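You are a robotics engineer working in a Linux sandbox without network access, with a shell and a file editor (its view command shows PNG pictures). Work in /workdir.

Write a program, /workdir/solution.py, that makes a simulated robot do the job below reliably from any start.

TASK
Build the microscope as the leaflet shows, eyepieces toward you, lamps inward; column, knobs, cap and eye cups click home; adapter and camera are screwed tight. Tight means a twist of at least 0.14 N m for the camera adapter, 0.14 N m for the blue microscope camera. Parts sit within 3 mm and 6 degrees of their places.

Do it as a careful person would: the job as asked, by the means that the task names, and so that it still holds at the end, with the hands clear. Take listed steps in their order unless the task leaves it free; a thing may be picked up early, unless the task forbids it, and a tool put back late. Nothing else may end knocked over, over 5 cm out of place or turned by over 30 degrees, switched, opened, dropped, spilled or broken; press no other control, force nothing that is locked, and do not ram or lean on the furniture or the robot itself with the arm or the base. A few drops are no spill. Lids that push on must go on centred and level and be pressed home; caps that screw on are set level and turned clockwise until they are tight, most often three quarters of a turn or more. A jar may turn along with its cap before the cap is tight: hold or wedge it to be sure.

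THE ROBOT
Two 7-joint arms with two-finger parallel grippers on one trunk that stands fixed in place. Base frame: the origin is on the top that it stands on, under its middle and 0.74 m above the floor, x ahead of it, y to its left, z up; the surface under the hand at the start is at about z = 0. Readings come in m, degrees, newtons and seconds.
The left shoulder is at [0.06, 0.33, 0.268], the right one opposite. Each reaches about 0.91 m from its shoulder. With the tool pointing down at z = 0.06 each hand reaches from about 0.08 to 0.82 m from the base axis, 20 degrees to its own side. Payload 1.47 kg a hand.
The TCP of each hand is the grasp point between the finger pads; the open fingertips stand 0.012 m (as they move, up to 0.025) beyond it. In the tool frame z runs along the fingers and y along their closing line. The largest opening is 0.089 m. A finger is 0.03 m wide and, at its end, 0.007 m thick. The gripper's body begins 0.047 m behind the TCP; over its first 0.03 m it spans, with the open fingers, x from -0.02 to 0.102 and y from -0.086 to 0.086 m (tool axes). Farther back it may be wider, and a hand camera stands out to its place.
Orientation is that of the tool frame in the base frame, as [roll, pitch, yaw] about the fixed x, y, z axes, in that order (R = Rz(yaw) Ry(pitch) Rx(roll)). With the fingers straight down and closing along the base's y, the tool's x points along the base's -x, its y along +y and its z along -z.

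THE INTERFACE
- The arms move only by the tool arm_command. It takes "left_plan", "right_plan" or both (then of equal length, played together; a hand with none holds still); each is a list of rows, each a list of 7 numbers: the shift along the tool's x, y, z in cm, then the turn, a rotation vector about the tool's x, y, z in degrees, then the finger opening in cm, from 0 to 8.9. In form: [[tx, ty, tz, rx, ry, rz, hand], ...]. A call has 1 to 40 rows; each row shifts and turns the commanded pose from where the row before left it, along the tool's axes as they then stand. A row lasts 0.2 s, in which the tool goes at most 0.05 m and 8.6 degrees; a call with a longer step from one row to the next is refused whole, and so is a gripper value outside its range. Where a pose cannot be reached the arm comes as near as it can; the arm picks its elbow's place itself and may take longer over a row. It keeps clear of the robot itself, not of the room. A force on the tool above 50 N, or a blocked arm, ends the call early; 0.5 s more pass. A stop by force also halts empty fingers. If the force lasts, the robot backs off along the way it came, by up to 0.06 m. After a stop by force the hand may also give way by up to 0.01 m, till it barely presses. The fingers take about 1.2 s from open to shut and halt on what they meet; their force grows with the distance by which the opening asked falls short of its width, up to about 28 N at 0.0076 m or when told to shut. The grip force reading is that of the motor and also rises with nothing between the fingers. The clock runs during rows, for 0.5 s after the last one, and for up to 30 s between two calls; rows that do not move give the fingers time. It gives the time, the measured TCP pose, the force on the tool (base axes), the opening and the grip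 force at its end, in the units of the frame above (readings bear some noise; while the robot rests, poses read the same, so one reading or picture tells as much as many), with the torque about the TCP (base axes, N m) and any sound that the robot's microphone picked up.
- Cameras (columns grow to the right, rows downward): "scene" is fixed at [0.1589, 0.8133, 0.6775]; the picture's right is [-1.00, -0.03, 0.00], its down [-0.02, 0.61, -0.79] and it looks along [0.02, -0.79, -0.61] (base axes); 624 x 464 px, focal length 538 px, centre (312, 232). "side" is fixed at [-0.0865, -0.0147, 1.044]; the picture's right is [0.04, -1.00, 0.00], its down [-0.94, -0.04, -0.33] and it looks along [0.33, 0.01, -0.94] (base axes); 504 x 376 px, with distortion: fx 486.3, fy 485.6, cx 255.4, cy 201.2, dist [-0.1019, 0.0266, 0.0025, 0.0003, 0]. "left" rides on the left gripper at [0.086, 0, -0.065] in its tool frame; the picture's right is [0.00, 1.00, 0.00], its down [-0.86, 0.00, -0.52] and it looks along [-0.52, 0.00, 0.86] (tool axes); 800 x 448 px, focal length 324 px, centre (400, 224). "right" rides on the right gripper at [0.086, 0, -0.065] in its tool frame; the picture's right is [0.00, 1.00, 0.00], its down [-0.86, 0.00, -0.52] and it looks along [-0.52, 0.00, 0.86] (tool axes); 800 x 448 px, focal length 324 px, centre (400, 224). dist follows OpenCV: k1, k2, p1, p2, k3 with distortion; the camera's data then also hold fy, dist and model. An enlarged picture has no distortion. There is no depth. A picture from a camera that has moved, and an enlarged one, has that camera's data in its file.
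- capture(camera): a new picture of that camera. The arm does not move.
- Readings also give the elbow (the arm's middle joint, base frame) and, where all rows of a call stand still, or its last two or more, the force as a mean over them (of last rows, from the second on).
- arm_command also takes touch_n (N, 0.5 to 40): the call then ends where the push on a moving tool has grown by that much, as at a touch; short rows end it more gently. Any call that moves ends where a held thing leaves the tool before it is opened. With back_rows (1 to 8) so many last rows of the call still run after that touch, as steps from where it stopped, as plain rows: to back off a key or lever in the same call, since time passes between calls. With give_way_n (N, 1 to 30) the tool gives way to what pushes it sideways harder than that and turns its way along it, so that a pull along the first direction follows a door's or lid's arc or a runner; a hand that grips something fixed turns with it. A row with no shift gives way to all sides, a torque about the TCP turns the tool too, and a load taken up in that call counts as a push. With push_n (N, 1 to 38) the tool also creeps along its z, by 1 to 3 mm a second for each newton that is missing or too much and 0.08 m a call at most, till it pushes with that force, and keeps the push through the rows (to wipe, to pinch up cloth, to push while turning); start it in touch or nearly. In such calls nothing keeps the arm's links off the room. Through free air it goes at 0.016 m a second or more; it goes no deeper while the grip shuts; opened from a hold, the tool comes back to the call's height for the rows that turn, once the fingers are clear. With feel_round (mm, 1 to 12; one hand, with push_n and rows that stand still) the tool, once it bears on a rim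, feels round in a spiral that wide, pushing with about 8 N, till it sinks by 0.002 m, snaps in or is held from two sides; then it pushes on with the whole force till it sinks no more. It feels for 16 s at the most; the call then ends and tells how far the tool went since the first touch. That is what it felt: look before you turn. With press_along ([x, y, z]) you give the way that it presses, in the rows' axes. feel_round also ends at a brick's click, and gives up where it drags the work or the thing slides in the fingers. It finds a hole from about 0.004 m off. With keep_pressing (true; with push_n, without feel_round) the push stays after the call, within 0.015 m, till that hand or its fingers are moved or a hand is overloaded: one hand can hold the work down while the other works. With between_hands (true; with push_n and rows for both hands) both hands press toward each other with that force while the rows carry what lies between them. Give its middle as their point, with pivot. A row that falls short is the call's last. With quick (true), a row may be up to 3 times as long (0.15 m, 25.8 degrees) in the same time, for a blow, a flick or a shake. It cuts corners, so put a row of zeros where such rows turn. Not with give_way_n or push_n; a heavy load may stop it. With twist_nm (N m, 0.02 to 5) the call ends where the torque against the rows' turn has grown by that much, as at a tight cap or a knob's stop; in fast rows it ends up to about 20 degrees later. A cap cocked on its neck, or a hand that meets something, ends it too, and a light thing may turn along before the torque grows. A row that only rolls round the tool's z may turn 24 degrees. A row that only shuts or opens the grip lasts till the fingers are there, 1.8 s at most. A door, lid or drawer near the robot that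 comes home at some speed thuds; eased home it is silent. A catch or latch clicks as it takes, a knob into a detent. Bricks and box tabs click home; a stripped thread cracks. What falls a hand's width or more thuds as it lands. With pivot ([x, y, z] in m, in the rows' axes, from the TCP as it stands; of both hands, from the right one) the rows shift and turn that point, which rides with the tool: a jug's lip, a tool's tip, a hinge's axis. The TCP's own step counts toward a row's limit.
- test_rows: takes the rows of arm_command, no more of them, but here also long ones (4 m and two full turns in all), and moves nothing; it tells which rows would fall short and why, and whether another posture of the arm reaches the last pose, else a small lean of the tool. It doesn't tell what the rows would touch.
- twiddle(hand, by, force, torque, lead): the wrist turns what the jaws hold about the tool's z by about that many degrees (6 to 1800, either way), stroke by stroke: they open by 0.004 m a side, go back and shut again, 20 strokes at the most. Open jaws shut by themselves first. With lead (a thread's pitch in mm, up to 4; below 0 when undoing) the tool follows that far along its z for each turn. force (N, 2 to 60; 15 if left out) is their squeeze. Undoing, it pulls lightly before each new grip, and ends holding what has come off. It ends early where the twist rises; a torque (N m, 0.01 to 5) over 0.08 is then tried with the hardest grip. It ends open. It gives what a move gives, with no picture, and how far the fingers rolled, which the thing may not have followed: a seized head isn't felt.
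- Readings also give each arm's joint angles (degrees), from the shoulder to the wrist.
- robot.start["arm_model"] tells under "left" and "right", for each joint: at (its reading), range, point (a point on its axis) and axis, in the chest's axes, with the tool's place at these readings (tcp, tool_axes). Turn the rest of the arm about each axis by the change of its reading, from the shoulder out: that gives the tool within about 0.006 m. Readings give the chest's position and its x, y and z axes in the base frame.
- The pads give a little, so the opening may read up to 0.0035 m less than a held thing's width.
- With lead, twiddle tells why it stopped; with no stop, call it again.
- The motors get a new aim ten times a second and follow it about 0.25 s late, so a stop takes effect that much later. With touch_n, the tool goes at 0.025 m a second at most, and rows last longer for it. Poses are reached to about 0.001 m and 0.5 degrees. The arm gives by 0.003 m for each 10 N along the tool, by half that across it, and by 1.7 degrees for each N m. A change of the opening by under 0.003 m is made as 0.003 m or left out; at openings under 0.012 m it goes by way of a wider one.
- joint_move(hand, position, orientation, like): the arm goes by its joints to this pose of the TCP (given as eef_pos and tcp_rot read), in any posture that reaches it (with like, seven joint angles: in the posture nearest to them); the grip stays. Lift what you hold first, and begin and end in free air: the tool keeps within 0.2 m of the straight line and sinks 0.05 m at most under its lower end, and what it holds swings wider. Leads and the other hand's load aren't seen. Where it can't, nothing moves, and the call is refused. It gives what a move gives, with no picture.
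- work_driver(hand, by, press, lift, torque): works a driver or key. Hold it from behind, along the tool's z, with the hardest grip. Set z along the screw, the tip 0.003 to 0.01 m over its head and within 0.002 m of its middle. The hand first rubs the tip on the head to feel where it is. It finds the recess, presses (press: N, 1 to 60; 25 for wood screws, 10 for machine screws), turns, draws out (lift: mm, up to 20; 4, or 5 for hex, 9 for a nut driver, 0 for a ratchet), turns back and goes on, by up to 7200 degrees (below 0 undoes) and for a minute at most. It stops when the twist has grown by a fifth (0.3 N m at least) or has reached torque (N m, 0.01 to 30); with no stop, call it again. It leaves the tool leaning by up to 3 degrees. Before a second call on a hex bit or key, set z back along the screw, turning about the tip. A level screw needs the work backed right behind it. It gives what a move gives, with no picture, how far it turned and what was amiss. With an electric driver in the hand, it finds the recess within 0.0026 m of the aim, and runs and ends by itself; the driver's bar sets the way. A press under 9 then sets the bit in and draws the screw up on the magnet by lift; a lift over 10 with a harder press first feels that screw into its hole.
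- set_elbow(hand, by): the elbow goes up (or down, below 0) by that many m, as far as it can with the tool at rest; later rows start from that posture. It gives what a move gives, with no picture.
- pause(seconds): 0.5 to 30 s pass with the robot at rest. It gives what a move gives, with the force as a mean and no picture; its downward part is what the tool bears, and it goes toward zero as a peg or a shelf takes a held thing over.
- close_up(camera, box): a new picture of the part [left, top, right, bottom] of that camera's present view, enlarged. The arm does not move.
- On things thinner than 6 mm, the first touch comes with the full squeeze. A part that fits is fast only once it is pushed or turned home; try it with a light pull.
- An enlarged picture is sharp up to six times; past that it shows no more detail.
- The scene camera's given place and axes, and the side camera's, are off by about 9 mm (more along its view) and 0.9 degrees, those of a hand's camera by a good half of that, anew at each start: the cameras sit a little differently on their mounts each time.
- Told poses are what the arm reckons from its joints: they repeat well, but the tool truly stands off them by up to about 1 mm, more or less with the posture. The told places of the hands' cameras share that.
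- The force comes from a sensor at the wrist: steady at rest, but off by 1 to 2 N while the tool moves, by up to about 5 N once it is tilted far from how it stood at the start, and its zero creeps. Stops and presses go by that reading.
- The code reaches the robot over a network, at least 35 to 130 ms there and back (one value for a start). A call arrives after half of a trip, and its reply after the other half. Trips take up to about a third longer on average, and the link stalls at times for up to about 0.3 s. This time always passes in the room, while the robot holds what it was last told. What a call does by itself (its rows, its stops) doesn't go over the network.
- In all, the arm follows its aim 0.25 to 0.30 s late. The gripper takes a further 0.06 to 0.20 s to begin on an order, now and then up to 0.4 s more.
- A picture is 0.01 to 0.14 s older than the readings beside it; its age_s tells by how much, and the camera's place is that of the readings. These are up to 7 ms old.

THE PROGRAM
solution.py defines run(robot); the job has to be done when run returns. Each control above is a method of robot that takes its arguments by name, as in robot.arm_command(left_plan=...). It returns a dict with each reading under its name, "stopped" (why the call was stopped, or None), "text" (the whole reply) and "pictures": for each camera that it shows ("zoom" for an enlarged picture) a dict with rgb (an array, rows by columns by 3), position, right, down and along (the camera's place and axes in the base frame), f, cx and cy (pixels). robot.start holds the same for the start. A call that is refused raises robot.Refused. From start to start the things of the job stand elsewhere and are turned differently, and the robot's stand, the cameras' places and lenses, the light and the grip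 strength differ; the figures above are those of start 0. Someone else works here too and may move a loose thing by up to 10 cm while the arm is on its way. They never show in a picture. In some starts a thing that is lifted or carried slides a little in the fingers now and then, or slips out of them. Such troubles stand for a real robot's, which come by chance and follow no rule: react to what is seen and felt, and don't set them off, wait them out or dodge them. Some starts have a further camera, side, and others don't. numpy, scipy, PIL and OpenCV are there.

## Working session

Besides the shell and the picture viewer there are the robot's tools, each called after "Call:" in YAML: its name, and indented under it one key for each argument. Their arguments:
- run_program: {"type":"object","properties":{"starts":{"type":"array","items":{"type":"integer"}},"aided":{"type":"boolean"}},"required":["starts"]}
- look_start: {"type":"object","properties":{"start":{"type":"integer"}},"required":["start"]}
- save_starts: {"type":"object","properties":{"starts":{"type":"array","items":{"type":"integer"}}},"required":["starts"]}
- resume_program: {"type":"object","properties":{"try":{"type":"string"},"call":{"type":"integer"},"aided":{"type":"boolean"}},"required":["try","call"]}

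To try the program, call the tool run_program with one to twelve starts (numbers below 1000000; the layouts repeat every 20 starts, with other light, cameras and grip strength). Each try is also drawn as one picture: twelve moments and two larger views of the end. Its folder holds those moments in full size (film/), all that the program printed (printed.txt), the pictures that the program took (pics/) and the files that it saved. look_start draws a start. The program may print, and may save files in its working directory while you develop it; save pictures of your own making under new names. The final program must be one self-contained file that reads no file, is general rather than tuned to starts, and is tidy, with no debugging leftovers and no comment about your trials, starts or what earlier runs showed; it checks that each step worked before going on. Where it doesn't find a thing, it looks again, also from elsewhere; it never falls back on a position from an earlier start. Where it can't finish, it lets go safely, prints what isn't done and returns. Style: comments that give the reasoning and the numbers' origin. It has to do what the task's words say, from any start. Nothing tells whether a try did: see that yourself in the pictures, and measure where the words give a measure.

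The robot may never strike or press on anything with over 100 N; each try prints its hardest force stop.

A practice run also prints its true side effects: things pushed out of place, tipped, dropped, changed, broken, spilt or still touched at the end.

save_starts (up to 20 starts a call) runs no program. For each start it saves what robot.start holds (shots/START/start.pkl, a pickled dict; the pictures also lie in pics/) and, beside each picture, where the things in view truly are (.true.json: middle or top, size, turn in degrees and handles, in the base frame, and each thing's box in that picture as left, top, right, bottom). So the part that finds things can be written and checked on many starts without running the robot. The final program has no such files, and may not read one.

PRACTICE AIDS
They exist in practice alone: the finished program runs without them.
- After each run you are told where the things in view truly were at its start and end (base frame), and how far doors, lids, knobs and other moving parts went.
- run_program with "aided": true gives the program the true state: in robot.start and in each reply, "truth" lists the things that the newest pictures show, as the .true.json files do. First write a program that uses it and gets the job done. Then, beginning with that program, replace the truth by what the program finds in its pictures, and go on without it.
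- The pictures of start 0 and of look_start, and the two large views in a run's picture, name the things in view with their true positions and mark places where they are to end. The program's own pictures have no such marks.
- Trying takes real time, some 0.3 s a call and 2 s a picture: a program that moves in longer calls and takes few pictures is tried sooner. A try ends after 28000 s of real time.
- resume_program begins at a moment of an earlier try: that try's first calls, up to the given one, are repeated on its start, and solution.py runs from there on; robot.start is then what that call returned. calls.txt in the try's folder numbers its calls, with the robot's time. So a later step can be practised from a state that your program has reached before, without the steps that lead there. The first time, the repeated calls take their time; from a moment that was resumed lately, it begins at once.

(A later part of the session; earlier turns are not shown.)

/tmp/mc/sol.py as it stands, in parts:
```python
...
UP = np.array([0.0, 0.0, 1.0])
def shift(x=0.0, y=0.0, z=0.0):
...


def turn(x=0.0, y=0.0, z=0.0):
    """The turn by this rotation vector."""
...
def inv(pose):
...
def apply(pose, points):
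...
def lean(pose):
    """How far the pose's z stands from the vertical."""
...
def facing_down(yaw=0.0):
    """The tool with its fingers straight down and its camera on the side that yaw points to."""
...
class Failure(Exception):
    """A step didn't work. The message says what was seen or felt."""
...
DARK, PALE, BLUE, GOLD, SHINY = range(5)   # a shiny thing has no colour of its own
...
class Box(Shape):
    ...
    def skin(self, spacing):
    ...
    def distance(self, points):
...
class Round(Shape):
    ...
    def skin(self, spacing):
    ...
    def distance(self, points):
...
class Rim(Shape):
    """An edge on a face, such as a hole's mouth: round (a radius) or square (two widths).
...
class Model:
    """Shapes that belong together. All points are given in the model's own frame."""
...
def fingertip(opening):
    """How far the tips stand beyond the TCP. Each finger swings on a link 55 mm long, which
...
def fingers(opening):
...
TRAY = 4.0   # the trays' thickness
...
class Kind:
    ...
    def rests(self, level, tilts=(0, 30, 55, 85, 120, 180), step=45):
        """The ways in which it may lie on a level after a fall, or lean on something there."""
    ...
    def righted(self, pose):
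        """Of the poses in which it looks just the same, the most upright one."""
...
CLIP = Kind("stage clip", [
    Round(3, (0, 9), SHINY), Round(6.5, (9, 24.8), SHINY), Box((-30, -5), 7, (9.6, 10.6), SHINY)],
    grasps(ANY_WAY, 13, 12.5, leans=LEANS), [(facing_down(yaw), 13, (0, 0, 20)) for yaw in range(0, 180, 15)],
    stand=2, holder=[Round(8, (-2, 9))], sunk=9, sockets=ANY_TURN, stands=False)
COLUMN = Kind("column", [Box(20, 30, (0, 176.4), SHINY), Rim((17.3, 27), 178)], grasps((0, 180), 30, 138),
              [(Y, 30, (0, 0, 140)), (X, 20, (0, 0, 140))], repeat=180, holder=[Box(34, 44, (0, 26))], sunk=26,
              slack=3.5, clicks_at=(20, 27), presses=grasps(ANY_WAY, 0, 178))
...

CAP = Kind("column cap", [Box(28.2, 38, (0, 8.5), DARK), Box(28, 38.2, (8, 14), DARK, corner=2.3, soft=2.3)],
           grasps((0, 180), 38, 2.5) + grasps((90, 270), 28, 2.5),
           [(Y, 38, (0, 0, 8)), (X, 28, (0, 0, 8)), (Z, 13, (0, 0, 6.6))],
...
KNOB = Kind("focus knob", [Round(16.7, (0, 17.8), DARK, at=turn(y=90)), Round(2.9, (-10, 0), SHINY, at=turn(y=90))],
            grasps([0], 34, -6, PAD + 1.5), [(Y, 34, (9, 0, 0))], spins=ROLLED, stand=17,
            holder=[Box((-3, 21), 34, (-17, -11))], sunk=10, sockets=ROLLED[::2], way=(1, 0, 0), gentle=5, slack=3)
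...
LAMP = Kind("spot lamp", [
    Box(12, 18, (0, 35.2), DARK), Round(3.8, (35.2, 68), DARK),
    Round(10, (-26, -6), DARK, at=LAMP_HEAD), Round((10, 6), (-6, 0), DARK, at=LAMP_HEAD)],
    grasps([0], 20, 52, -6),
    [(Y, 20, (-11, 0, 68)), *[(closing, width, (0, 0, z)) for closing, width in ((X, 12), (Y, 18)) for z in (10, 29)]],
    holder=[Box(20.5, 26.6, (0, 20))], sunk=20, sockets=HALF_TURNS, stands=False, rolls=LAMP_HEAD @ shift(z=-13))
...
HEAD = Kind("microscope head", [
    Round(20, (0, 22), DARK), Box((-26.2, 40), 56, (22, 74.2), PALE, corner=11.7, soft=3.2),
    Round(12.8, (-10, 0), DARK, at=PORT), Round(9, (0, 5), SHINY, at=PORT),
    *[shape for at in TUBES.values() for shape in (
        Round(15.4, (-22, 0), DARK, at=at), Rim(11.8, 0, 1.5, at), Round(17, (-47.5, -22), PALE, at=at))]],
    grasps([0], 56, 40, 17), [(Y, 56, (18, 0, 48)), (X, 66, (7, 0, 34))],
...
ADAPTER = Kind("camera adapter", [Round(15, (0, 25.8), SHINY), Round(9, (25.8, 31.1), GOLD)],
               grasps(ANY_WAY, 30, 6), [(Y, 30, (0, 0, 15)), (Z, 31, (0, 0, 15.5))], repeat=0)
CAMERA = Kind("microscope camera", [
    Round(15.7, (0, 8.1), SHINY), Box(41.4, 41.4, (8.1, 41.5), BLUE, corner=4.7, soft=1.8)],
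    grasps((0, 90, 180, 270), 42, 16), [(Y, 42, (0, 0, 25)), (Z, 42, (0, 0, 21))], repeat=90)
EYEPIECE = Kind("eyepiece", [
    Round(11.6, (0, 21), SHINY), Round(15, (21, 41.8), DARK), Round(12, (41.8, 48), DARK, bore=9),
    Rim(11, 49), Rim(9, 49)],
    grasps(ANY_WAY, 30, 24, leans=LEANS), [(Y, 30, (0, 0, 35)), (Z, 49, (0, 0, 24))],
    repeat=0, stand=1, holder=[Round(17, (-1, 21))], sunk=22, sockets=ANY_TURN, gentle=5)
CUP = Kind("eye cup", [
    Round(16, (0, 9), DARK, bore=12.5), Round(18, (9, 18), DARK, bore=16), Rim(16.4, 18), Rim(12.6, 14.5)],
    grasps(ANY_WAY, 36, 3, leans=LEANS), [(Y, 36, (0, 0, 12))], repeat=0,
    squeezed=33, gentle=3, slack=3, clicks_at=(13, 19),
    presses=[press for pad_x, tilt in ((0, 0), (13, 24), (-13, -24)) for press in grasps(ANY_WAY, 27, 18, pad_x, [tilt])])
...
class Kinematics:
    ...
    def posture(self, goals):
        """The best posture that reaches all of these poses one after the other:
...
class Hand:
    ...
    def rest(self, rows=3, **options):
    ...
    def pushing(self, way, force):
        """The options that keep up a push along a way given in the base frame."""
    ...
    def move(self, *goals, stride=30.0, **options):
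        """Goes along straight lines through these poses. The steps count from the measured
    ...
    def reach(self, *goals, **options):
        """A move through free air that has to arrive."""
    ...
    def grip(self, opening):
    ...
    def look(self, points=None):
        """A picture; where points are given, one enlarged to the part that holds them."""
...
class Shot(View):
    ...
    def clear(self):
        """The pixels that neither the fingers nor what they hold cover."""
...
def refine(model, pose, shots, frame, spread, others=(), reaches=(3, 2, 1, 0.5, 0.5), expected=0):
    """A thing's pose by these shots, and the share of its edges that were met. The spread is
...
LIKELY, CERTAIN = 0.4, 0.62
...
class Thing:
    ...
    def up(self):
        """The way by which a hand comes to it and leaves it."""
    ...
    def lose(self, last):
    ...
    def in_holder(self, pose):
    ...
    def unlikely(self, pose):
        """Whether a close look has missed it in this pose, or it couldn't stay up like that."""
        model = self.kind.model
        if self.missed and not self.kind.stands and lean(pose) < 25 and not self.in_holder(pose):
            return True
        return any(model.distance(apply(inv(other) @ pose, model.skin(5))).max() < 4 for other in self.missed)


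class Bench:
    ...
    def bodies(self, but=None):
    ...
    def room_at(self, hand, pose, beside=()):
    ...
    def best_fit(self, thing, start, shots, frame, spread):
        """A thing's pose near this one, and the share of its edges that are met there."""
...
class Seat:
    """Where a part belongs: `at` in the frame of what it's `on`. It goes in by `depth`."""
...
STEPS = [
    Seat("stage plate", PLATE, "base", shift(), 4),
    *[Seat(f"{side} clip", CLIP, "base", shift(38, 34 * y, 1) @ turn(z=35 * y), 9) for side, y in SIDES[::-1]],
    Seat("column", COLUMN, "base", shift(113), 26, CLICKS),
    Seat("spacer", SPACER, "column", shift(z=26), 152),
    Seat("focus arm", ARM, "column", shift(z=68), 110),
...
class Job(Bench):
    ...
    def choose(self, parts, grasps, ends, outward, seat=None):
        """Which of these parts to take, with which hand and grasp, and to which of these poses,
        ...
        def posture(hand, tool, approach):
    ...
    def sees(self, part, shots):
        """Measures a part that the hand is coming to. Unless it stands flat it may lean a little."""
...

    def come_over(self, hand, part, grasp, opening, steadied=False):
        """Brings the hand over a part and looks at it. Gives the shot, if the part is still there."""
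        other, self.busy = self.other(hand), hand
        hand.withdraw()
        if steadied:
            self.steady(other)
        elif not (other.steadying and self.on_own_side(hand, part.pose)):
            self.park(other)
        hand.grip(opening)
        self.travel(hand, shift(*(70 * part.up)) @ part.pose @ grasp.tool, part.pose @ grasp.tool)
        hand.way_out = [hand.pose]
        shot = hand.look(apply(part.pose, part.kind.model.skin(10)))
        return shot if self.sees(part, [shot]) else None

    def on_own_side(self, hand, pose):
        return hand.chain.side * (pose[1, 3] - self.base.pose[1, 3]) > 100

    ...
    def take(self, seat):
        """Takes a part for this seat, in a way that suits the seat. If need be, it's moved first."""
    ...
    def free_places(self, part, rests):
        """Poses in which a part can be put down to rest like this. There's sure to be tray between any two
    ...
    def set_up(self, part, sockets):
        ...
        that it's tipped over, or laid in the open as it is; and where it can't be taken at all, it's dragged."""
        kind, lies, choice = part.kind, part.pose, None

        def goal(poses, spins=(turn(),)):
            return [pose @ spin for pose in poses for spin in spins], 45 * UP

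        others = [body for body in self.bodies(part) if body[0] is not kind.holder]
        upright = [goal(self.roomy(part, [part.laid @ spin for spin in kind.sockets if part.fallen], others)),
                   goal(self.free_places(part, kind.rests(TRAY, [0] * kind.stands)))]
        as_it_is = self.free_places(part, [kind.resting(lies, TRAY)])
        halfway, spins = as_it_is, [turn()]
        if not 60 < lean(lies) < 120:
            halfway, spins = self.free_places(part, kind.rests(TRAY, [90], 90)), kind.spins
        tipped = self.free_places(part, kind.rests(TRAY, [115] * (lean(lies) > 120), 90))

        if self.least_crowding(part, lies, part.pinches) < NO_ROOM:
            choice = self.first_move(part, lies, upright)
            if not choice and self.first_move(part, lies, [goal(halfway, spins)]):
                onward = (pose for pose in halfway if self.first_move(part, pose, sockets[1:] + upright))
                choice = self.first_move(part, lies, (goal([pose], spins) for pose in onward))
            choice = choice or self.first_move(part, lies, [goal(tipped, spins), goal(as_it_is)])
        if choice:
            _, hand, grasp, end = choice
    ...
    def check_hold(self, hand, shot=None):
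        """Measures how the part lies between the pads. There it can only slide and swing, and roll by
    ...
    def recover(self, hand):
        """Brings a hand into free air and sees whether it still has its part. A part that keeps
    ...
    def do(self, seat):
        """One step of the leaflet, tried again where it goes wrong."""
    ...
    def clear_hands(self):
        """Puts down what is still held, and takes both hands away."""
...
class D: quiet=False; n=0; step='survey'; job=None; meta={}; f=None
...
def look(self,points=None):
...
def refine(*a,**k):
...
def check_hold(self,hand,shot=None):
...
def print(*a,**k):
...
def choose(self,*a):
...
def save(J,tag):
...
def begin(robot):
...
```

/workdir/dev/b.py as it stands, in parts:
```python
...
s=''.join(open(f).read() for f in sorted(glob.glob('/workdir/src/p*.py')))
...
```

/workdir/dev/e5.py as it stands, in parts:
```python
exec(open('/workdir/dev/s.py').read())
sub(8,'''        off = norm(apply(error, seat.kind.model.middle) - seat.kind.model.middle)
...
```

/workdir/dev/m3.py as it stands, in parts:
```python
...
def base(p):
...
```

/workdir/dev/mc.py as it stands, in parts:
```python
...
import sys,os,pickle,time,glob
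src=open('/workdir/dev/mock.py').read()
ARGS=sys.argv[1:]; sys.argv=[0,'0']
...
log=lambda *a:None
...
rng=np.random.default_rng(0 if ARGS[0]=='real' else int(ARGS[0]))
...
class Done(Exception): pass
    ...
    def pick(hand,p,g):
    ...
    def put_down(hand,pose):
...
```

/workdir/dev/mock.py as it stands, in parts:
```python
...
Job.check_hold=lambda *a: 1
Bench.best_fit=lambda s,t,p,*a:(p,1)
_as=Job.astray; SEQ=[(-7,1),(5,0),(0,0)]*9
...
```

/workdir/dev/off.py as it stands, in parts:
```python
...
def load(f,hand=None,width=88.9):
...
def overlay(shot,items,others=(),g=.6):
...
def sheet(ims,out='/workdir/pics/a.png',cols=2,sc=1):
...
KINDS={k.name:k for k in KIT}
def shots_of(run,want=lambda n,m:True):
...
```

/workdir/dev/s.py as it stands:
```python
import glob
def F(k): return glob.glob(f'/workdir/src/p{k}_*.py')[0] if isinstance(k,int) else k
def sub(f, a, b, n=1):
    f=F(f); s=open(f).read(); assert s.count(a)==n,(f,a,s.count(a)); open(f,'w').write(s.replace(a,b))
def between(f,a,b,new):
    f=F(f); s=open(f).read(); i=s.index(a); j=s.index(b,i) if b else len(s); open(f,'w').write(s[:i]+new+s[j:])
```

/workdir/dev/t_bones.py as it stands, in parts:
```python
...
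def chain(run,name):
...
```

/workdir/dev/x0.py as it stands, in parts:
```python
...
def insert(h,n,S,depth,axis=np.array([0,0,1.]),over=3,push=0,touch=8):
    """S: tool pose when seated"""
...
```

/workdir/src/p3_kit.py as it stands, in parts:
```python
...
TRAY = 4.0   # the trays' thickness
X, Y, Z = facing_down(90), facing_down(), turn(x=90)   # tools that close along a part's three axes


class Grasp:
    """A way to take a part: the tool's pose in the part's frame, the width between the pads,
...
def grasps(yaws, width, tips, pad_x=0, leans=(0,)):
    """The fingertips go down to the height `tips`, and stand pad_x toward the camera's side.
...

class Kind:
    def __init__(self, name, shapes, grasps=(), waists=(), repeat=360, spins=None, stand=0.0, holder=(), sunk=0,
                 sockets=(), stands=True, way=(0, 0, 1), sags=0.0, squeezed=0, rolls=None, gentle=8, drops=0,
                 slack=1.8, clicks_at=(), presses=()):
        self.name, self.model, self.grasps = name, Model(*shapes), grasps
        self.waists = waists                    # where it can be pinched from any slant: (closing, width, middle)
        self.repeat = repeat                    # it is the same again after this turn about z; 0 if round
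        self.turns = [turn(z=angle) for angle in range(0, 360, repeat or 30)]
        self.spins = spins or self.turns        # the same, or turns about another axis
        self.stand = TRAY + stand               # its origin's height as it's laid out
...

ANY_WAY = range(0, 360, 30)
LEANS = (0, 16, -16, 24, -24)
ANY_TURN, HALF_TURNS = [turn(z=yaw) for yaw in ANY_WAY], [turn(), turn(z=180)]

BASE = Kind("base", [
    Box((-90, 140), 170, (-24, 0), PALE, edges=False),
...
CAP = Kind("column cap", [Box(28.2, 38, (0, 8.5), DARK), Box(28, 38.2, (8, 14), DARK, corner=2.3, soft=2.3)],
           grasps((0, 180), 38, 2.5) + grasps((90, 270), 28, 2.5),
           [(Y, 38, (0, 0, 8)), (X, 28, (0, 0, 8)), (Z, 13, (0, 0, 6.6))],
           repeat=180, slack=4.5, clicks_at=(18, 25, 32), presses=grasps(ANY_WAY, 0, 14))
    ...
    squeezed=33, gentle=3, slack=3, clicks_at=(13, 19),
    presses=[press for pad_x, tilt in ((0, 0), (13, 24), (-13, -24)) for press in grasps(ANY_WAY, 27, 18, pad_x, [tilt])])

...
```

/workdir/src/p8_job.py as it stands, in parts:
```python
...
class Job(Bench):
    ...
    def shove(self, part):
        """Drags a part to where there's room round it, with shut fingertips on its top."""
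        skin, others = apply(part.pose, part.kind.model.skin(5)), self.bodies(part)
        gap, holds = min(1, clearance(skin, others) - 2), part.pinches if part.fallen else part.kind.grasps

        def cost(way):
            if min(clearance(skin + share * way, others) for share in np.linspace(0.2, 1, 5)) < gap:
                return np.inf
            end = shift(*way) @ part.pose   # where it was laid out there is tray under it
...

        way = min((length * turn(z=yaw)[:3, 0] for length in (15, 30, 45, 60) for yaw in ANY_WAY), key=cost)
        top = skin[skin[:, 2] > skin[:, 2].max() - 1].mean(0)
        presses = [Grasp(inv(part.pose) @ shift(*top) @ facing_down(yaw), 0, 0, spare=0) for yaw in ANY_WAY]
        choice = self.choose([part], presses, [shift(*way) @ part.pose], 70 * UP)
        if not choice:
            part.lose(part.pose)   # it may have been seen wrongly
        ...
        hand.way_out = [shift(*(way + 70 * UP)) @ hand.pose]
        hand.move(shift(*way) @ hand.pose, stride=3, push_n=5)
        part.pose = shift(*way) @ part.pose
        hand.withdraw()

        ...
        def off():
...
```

```bash
cd /workdir; python3 - <<'E'
exec(open('/workdir/dev/s.py').read())
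sub(8,"        tipped = self.free_places(part, kind.rests(TRAY, [115] * (lean(lies) > 120), 90))\n","        tipped = self.free_places(part, kind.rests(TRAY, [115], 90)) if lean(lies) > 120 else []\n")
sub(8,"goal(self.free_places(part, kind.rests(TRAY, [0] * kind.stands)))]","goal(self.free_places(part, kind.rests(TRAY, [0])) if kind.stands else [])]")
E
python3 dev/b.py; cp solution.py /tmp/mc/sol.py; export OMP_NUM_THREADS=1 OPENBLAS_NUM_THREADS=1; timeout 100 python3 dev/mc.py real 0 3 1 & timeout 100 python3 dev/mc.py real 5 7; wait
```

```text
5 column cap 178:l58>90 l30>0 l0=0 8s
0 left lamp 90:r0=0 r15>90 l60=30 T14s
3 left lamp 70:r0=0 r19>70 l25=45 15s
7 right clip 180:l24=24 l0>115 l35>115 l39=74 T31s
1 left knob 86:l0=0 l26>86 l56>0 l0=0 23s
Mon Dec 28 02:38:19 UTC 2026
```

```bash
cd /workdir; grep -E "FIND eye|SEE eye cup|PRINT" runs/041_start27/log.txt | cut -c1-250 | sed -n 1,30p; cat > /tmp/d2.py <<'E'
exec(open('/workdir/dev/off.py').read())
def test(run,ns,name):
    kind=KINDS[name]
    for s in shots_of(run,lambda n,m:n in ns):
        p=dict(s.m['fits']).get(name)
        if p is None: continue
        m=kind.model.middle; out=[]
        for q in (p,p@shift(*m)@turn(x=180)@shift(*-m)):
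            oth=s.bodies((name,p)); fr=shift(*apply(q,m)); r=refine(kind.model,q,[s],fr,(3,3,2,5,5,5),oth); r=refine(kind.model,r[0],[s],fr,(3,3,2,5,5,5),oth); out.append((round(lean(r[0])),round(r[1],2),apply(r[0],m).round(1)))
        print(run,s.n,name,out)
test('042_start5',[220,222,240,248,255,262,319],'column cap')
for run in ('041_start27','041_start13','041_start2'):
    M=pickle.load(open(f'/workdir/runs/{run}/meta.pkl','rb'))
    for name in ('eye cup','objective lens','camera adapter','column cap','microscope camera','height spacer'):
        test(run,[n for n,m in M.items() if not m['held'] and dict(m['fits']).get(name) is not None and dict(m['fits'])[name][2,3]<40][:4:2],name)
E
timeout 200 python3 /tmp/d2.py
```

```text
43 FIND eyepiece [array([ 198.2, -147.3,    5. ,   -0. ,   -0. ,    0. ]), array([ 198.3, -213.1,    5. ,   -0. ,   -0. ,    0. ])] [(0.68, 0.57, 0), (0.63, 0.61, 0), (0.33, 0.42, 0), (0.31, 0.44, 0)]
43 FIND eye cup [array([ 269.1, -275.1,    4. ,   -0. ,    0. ,    0. ]), array([ 199.8, -280.7,    4. ,   -0. ,    0. ,    0. ])] [(0.75, 0.58, 0), (0.7, 0.62, 0), (1.0, 0.23, 0), (0.42, 0.49, 0)]
805 SEE eye cup [805] True met [0.93] moved [-0.5 -0.2  0.8  0.  -0.  -0. ] at [ 268.6 -275.2    4.8    0.    -0.     0. ]
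807 SEE eye cup [807] True met [0.98] moved [-0.1 -0.1 -0.1  0.  -0.   0. ] at [ 268.5 -275.4    4.6    0.    -0.     0. ]
807 SEE eye cup [805, 807] True met [0.96] moved [ 0.   0.1  0.   0.  -0.  -0. ] at [ 268.5 -275.3    4.6    0.    -0.     0. ]
828 SEE eye cup [828] True met [0.96] moved [-0.5  0.5  3.1 -0.1  0.  -0. ] at [198.4 122.5 233.1  -0.4 -35.8  -1.2]
858 SEE eye cup [858] True met [0.91] moved [-0.1 -0.7  2.3  0.   0.3  0.4] at [200.1 121.7 232.8  -0.2 -35.5  -0.8]
876 SEE eye cup [876] True met [0.96] moved [-0.3  0.6  0.7  0.  -0.  -0. ] at [ 199.5 -280.1    4.7    0.    -0.     0. ]
878 SEE eye cup [878] True met [0.99] moved [-0.  -0.   0.1  0.  -0.   0. ] at [ 199.5 -280.1    4.8    0.    -0.     0. ]
878 SEE eye cup [876, 878] True met [0.97] moved [ 0.2  0.   0.1  0.  -0.   0. ] at [ 199.6 -280.1    4.8    0.    -0.     0. ]
882 PRINT The right eye cup: the right arm was stopped on its way (stopped (right hand): the arm was blocked; the commanded pose is now the measured one).
885 PRINT The right eye cup: the right arm was stopped on its way (stopped (right hand): the arm was blocked; the commanded pose is now the measured one).
901 SEE eye cup [901] True met [0.95] moved [ 0.5  1.6  0.  -0.  -0.  -0. ] at [ 200.2 -278.5    4.8    0.    -0.     0. ]
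903 SEE eye cup [903] True met [0.99] moved [-0.3 -0.   0.2  0.  -0.  -0. ] at [ 199.9 -278.5    5.     0.    -0.     0. ]
903 SEE eye cup [901, 903] True met [0.97] moved [ 0.5 -0.2  0.2 -0.  -0.  -0. ] at [ 200.4 -278.7    5.2   -0.    -0.    -0. ]
905 PRINT The right eye cup: it slipped in the fingers.
917 FIND eye cup [array([ 204.2, -280.2,   30.4,   -0.2, -177.1,    9.5])] [(0.65, 0.77, 173), (0.62, 0.83, 0), (0.72, 0.55, 0), (0.47, 0.76, 54)]
920 SEE eye cup [920] True met [0.86] moved [ 0.6 -0.6  1.7  3.9  0.  -0.2] at [ 204.8 -280.8   32.1   -0.3 -177.3    3.5]
922 SEE eye cup [922] True met [0.73, 0.79, 0.33, 0.32, 0.38, 0.77] moved [ 2.2 -0.8 -1.2 -1.7  4.5 -0.1] at [ 207.  -281.6   30.9   -0.4 -172.7    6.1]
922 SEE eye cup [920, 922] True met [0.78, 0.48, 0.47, 0.4, 0.27, 0.77] moved [ 0.1 -0.2 -0.2  5.4  7.6 -1.2] at [ 207.2 -281.8   30.7   -1.3 -165.1   -2.1]
940 SEE eye cup [940] False met [0.1, 0.15, 0.08, 0.12, 0.11, 0.1] moved [-0.  0.  0.  0.  0.  0.] at [ 350.2 -292.1   22.   -35.2   84.9   35.2]
940 PRINT The right eye cup: it isn't where it was seen.
948 FIND eye cup [array([ 384.7, -258.3,   30.3,    0.4,  175.3,   -3.1])] [(0.63, 0.78, 175), (0.79, 0.54, 0), (0.7, 0.54, 1), (0.47, 0.83, 16)]
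951 SEE eye cup [951] True met [0.94] moved [-0.   0.2  2.1 -0.7  1.7 -0.1] at [ 384.6 -258.1   32.4    0.5  177.    -4.2]
953 SEE eye cup [953] True met [0.75, 0.37, 0.46, 0.53, 0.32, 0.75] moved [-0.6  2.1 -1.4 -9.1 -2.1 -0.4] at [ 384.  -256.    31.     0.8  174.   -18.1]
953 SEE eye cup [951, 953] True met [0.72, 0.35, 0.35, 0.4, 0.46, 0.72] moved [-1.5 -0.2  1.1 -0.9 -8.5  1.7] at [ 382.5 -256.2   32.1   -0.5  165.3  -18.3]
972 SEE eye cup [972] False met [0.09, 0.12, 0.09, 0.11, 0.1, 0.09] moved [ 0.  0. -0.  0.  0.  0.] at [ 350.2 -292.1   22.    73.2   95.4  119.3]
972 PRINT The right eye cup: it isn't where it was seen.
980 FIND eye cup [array([ 385.6, -256.8,   29.6,    0.5,  175.7,   -3.8])] [(0.62, 0.81, 175), (0.74, 0.52, 0), (0.47, 0.82, 10), (0.67, 0.52, 1)]
983 PRINT The right eye cup: no free way for the right hand.
042_start5 220 column cap [(1, np.float64(1.0), array([372.7, 247.6,  11.4])), (174, np.float64(0.85), array([372.9, 248.6,   7.8]))]
042_start5 222 column cap [(1, np.float64(0.97), array([372.6, 248.7,  10.5])), (173, np.float64(0.68), array([372.5, 250. ,   7.2]))]
042_start5 240 column cap [(179, np.float64(0.99), array([338. , 262.8,   9.5])), (3, np.float64(0.84), array([337. , 261.1,   9.1]))]
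042_start5 248 column cap [(169, np.float64(0.75), array([352. , 258. ,   7.4])), (12, np.float64(0.58), array([352.9, 257.9,   8.2]))]
042_start5 255 column cap [(176, np.float64(0.89), array([359.3, 250.3,  -0.3])), (18, np.float64(0.78), array([359.9, 250.2,   1.3]))]
042_start5 262 column cap [(175, np.float64(0.85), array([368.6, 253.4,  -3.1])), (12, np.float64(0.83), array([368.9, 252.8,   0.9]))]
041_start27 805 eye cup [(0, np.float64(0.92), array([ 268.8, -275.2,   13.9])), (167, np.float64(0.62), array([ 269. , -275.2,   17.4]))]
041_start27 876 eye cup [(0, np.float64(0.96), array([ 199.7, -280.1,   13.8])), (167, np.float64(0.67), array([ 200. , -280.1,   17.4]))]
041_start27 500 objective lens [(0, np.float64(0.98), array([389.6, -57.2,  30.7])), (179, np.float64(0.39), array([390.4, -51.7,  21.2]))]
041_start27 570 camera adapter [(7, np.float64(0.81), array([317.8, -72.9,  18.3])), (173, np.float64(0.77), array([318.1, -72.9,  13.9]))]
041_start27 411 column cap [(1, np.float64(0.99), array([402.2, 233.2,  11.2])), (174, np.float64(0.87), array([402.3, 232.4,   8.1]))]
041_start27 638 microscope camera [(1, np.float64(1.0), array([ 356.5, -287.4,   28. ])), (178, np.float64(0.6), array([ 357. , -286.3,   32.4]))]
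041_start27 170 height spacer [(0, np.float64(0.99), array([289.8, 226.4,  24.8])), (180, np.float64(1.0), array([289.8, 226.4,  24.8]))]
041_start13 622 eye cup [(0, np.float64(0.91), array([ 269.4, -281.1,   14. ])), (167, np.float64(0.49), array([ 269.5, -281.1,   17.3]))]
041_start13 692 eye cup [(0, np.float64(0.91), array([ 204.1, -281.6,   13.7])), (167, np.float64(0.53), array([ 204.3, -281.6,   17.2]))]
041_start13 350 objective lens [(0, np.float64(0.96), array([381.3, -69.2,  30.3])), (176, np.float64(0.32), array([383.8, -75.7,  14.8]))]
041_start13 421 camera adapter [(6, np.float64(0.73), array([317.8, -88.1,  18.4])), (173, np.float64(0.8), array([319.3, -88.3,  12.5]))]
041_start13 272 column cap [(1, np.float64(0.9), array([359.9, 239.4,  10.9])), (176, np.float64(0.68), array([360.3, 239.7,   8.6]))]
041_start13 486 microscope camera [(1, np.float64(1.0), array([ 353.6, -280.1,   27.9])), (178, np.float64(0.52), array([ 354.2, -279.2,   32.3]))]
041_start13 147 height spacer [(0, np.float64(0.96), array([294.6, 233.3,  24.6])), (180, np.float64(1.0), array([294.6, 233.3,  24.7]))]
041_start2 759 eye cup [(0, np.float64(0.92), array([ 267.7, -291.1,   13.6])), (169, np.float64(0.42), array([ 263.6, -290.9,   11.8]))]
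041_start2 834 eye cup [(0, np.float64(0.93), array([ 197.4, -292.9,   13.5])), (172, np.float64(0.41), array([ 194.7, -293. ,   13.3]))]
041_start2 437 objective lens [(0, np.float64(0.93), array([386.2, -61.6,  30. ])), (172, np.float64(0.33), array([388.9, -56.4,  18. ]))]
041_start2 455 objective lens [(0, np.float64(0.96), array([372.1, -46.6,  30.3])), (175, np.float64(0.34), array([377.9, -47.3,  18.3]))]
041_start2 521 camera adapter [(0, np.float64(0.88), array([316.8, -73.1,  19.6])), (180, np.float64(0.85), array([317. , -73.1,  14.1]))]
041_start2 361 column cap [(2, np.float64(0.99), array([350. , 240.5,  10.2])), (173, np.float64(0.77), array([349. , 240.3,   7.4]))]
041_start2 591 microscope camera [(0, np.float64(1.0), array([ 334. , -288.9,   27.9])), (180, np.float64(0.59), array([ 334. , -289. ,   35.9]))]
041_start2 201 height spacer [(0, np.float64(1.0), array([267.8, 244. ,  24.3])), (180, np.float64(1.0), array([267.8, 244. ,  24.3]))]
```

```bash
cd /workdir; cat > /tmp/d3.py <<'E'
exec(open('/workdir/dev/off.py').read())
ims=[]
for s in shots_of('042_start5',lambda n,m:n in (240,255)):
    p=dict(s.m['fits'])['column cap']
    if s.n==255: p=shift(0,0,0)@p
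    ims.append(overlay(s,[(Model(*CAP.model.shapes,Rim((24,34),0)),p)]))
sheet(ims)
E
python3 /tmp/d3.py
```

```text
(no output)
```

View /workdir/pics/a.png

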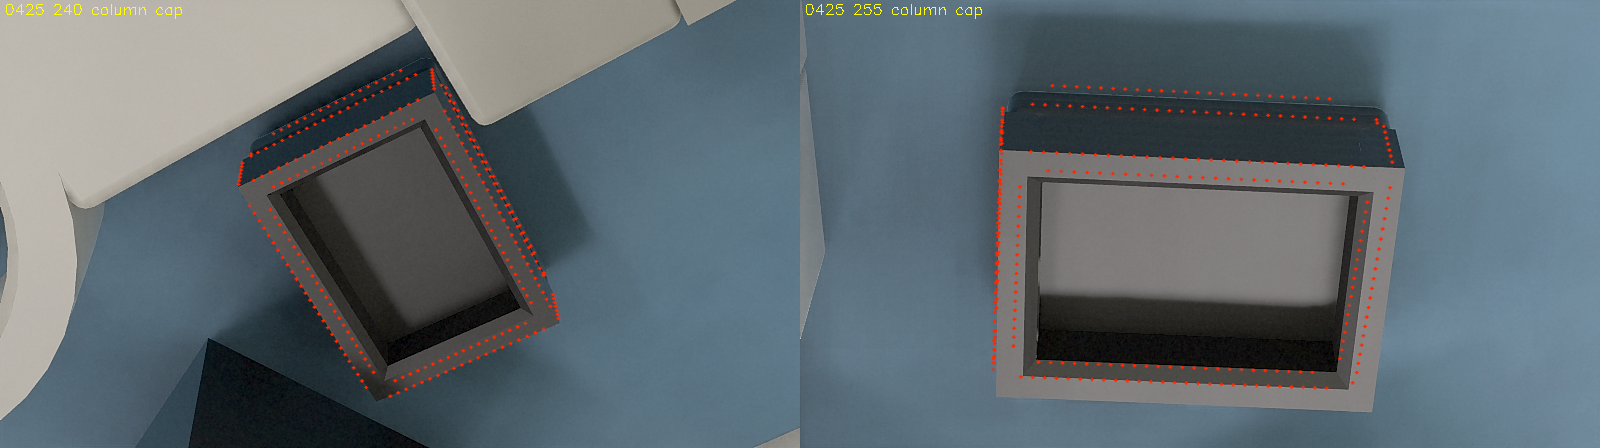

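```bash
cd /workdir; cat > /tmp/e6.py <<'E'
exec(open('/workdir/dev/s.py').read())
sub(3,'''CAP = Kind("column cap", [Box(28.2, 38, (0, 8.5), DARK), Box(28, 38.2, (8, 14), DARK, corner=2.3, soft=2.3)],
''','''CAP = Kind("column cap", [Box(28.2, 38, (0, 8.5), DARK), Box(28, 38.2, (8, 14), DARK, corner=2.3, soft=2.3),
                          Rim((22.7, 32.7), 0), Rim((20.3, 30.3), 0, -1.2)],
''')
sub(3,"Rim(16.4, 18), Rim(12.6, 14.5)],","Rim(16.4, 18), Rim(12.6, 14.5),\n    Rim(12.6, 0)],")
sub(7,'''        model = self.kind.model
        if self.missed and not self.kind.stands and lean(pose) < 25 and not self.in_holder(pose):
            return True
        return any(model.distance(apply(inv(other) @ pose, model.skin(5))).max() < 4 for other in self.missed)
''','''        model, pose = self.kind.model, self.kind.righted(pose)
        if self.missed and not self.kind.stands and lean(pose) < 25 and not self.in_holder(pose):
            return True
        return any(model.distance(apply(inv(other) @ pose, model.skin(5))).max() < 4 and abs(lean(other) - lean(pose)) < 45
                   for other in self.missed)
''')
sub(8,'''    def come_over(self, hand''','''    def other_way_up(self, part, shot):
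        """From afar a dropped thing may look the same either way up. Notes it, if this close look tells otherwise."""
        if part.seat or not part.missed or 15 < lean(part.pose) < 165:
            return False
        middle = shift(*part.kind.model.middle)
        (_, met), (flipped, flipped_met) = (
            self.best_fit(part, pose, [shot], shift(*pose[:3, 3]), (3, 3, 0.1, 0.5, 0.5, 4))
            for pose in (part.pose, part.pose @ middle @ turn(x=180) @ inv(middle)))
        if flipped_met > max(met + 0.1, CERTAIN):
            part.pose = flipped
        return part.pose is flipped

    def come_over(self, hand''')
sub(8,'''        shot = hand.look(apply(part.pose, part.kind.model.skin(10)))
        return shot if self.sees(part, [shot]) else None
''','''        shot = hand.look(apply(part.pose, part.kind.model.skin(10)))
        if self.other_way_up(part, shot):
            raise Failure("it lies the other way up")
        return shot if self.sees(part, [shot]) else None
''')
sub('dev/mock.py',"Bench.best_fit=lambda s,t,p,*a:(p,1)","Bench.best_fit=lambda s,t,p,*a:(p,1)")
E
python3 /tmp/e6.py
cat > dev/drop.py <<'E'

PLANS={3907:[CLIP,CLIP,LAMP,KNOB,CAP,EYEPIECE],3814:[LAMP,LAMP,KNOB,EYEPIECE,CUP,CLIP],4615:[KNOB,CUP,KNOB,ADAPTER,CAMERA,HEAD],4486:[CLIP,LAMP,EYEPIECE,CUP,CAP,COLUMN]}
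PLANS[4890],PLANS[4596],PLANS[4481],PLANS[4613]=PLANS.values()
def run(robot):
    t0=time.time(); key=round(robot.start['left_eef_pos'][0]*1e4); rng=np.random.default_rng(key+1); used=[]; ALL=list(STEPS); STEPS[:]=[ALL[-1]]
    try:
        J=begin(robot); save(J,0)
        for kind in PLANS[min(PLANS,key=lambda k:abs(k-key))]:
            if time.time()-t0>1500: break
            part=[t for t in J.things if t.kind is kind and t not in used][0]
            used.append(part); D.step=kind.name; log('=====',kind.name,'real %.0f'%(time.time()-t0)); J.barred.clear()
            J.loose=lambda k,part=part:[part]
            try:
                c=J.choose([part],kind.grasps,[part.pose],70*UP)
                if not c: raise Failure('no room')
                _,hand,grasp,_=c; J.pick(hand,part,grasp)
                hand.reach(shift(z=rng.uniform(20,60))@hand.pose)
                for _ in range(30):
                    P=shift(*rng.normal(size=2)*15,0)@hand.pose@turn(*rng.normal(size=2)*(5 if kind.holder else 18),0)
                    if J.room_at(hand,P)>8 and hand.chain.posture([P]): hand.reach(P); break
                hand.grip(hand.width+14); hand.rest(); part.lose(hand.pose); hand.part=None
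            except Failure as e: print('setup',kind.name,e); continue
            n0=D.n; ok=False; J.barred.clear()
            if not kind.stands:
                seat=[s for s in ALL if s.kind is kind and s.name not in J.built][0]; STEPS.insert(-1,seat); globals()['TRIES']=6
                try: J.do(seat); ok=True
                except Failure as e: print(kind.name,e); STEPS.remove(seat)
            else:
                seat=Seat('x',kind,'base',inv(J.base.pose)@part.laid@shift(z=60),0); seat.steadied=False
                for tried in range(6):
                    try: J.take(seat); J.check_hold(J.busy); J.put_down(J.busy,part.source); ok=True; break
                    except DeadEnd as e: print(kind.name,e); break
                    except Failure as e:
                        print(kind.name,e)
                        for h in (J.busy,J.other(J.busy)): J.recover(h)
                    if time.time()-t0>1900: break
            print('RESULT',kind.name,ok,'calls',D.n-n0); pickle.dump(D.meta,open('meta.pkl','wb'))
            if J.busy.part: J.put_down(J.busy,J.busy.part.source)
        J.clear_hands(); print(J.doubts)
    except Exception as e:
        log(traceback.format_exc()); print('FAILED',D.step,repr(e)[:200])
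    finally:
        pickle.dump(D.meta,open('meta.pkl','wb'))
E
python3 dev/b.py; cp solution.py /tmp/mc/sol.py; cat dev/mk.sh; export OMP_NUM_THREADS=1 OPENBLAS_NUM_THREADS=1; (timeout 170 bash dev/mk.sh 0 | tail -5) & timeout 170 python3 dev/mc.py 1 3 9 1 15 6; wait
```

```text
for s in "$@"; do (python3 /workdir/dev/mock.py $s > /tmp/mk$s.txt 2>&1; grep -v "^[0-9]* *[lr] [0-9s]" /tmp/mock$s/log.txt | grep -v " out \| in  off\|CREEP\|FIT None" | cut -c1-200 | awk '/=====/{printf "| %s %s: ",$4,$5; next}/CHOSE/{printf "%s L%s y%s>%s %s ",$3,$5,$9,$11,$12;next}{print}' >> /tmp/mk$s.txt) & done; wait; for s in "$@"; do cat /tmp/mk$s.txt; echo; done
left lamp 74b:r0=0 r44=30 4s | 74:r0=0 r15[no free way for th]r15[no free way for th]r0>74 l14=59 24s | FAIL(312,-210)74:r0=0 [there's no room to]4s
right clip FAIL(152,330)90:l24=24 [there's no room to]4s | 89:l24=24 l45>89 l60=30 11s | 90:l24=24 l30>90 l60=30 15s
left eyepiece 90:r24=18 l15>0 l16=23 16s | 89:r24=18 r44>0h r16=19 14s | 89:r24=18 l29>0 l16=19 15s
done ['snap', 'snap', 'snap', 'snap', 'snap', 'snap'] []
1215.3999999999983 492
| stage plate: left L22/22 y-150>-150 2.9s | right clip: left L24/24 y30>-5 4.9s | left clip: left L24/24 y-0>35 1.2s | column real: left L0/0 y0>0 0.1s | spacer real: left L29/29 y-90>-90 0.3s | focus arm: left L0/0 y180>180 0.1s | left knob: left L0/1 y-90>90 0.1s | right knob: left L0/1 y90>-90 0.1s | column cap: left L0/0 y97>90 0.1s | left lamp: right L0/0 y90>90 0.2s | right lamp: right L0/0 y90>-90 0.1s | objective real: right L0/1 y60>150 0.4s | head real: right L0/1 y0>0 0.2s | camera adapter: right L0/1 y180>-150 1.3s | camera real: right L0/1 y90>180 0.5s | left eyepiece: right L24/19 y30>-27 6.0s | right eyepiece: right L24/12 y30>-0 2.0s | left eye: right L24/19 y-0>-27 6.7s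 | right eye: right L24/12 y-0>-0 3.0s 492 PRINT done ['snap', 'snap', 'snap', 'snap', 'snap', 'snap'] []
492 PRINT 1215.3999999999983 492

left knob 0:l0=0 r0=0 2s | 0:l0=0 r0=0 3s | 54:l0=0 l12>0 r0=0 54s
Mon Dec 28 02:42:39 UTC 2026
```

```bash
cd /workdir; cat > /tmp/e7.py <<'E'
exec(open('/workdir/dev/s.py').read())
sub(3,'''class Kind:
''','''def presses(width, top):
    """The ways to set the fingertips on a top at this height: flat, or with either corner."""
    return [press for pad_x, tilt in ((0, 0), (13, 24), (-13, -24)) for press in grasps(ANY_WAY, width, top, pad_x, [tilt])]


class Kind:
''')
sub(3,"    presses=[press for pad_x, tilt in ((0, 0), (13, 24), (-13, -24)) for press in grasps(ANY_WAY, 27, 18, pad_x, [tilt])])","    presses=presses(27, 18))")
sub(3,'''ANY_WAY = range(0, 360, 30)
LEANS = (0, 16, -16, 24, -24)
ANY_TURN, HALF_TURNS = [turn(z=yaw) for yaw in ANY_WAY], [turn(), turn(z=180)]

''','')
sub(3,'''X, Y, Z = facing_down(90), facing_down(), turn(x=90)   # tools that close along a part's three axes
''','''X, Y, Z = facing_down(90), facing_down(), turn(x=90)   # tools that close along a part's three axes
ANY_WAY, LEANS = range(0, 360, 30), (0, 16, -16, 24, -24)
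ANY_TURN, HALF_TURNS = [turn(z=yaw) for yaw in ANY_WAY], [turn(), turn(z=180)]
''')
sub(8,'''        presses = [Grasp(inv(part.pose) @ shift(*top) @ facing_down(yaw), 0, 0, spare=0) for yaw in ANY_WAY]
        choice = self.choose([part], presses, [shift(*way) @ part.pose], 70 * UP)
''','''        on_top = [Grasp(inv(part.pose) @ shift(*top) @ press.tool @ shift(z=fingertip(0)), 0, press.cost, spare=0)
                  for press in presses(0, 0)]
        choice = self.choose([part], on_top, [shift(*way) @ part.pose], 70 * UP)
''')
sub(8,"        hand.move(shift(*way) @ hand.pose, stride=3, push_n=5)","        hand.move(shift(*way) @ hand.pose, stride=3, **hand.pushing(-UP, 5))")
E
python3 /tmp/e7.py; python3 - <<'E'
exec(open('/workdir/dev/off.py').read())
for p in presses(0,0)[::12]:
    P=apply(p.tool,fingers(0).skin(2)); print(P[P[:,2]<P[:,2].min()+.3].mean(0))
E
python3 dev/b.py extra=dev/drop.py; rm -rf src_043; cp -r src src_043
```

```text
[ 0. -0.  0.]
[-1.16 -0.    0.  ]
[1.16 0.   0.  ]
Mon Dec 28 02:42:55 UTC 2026
```

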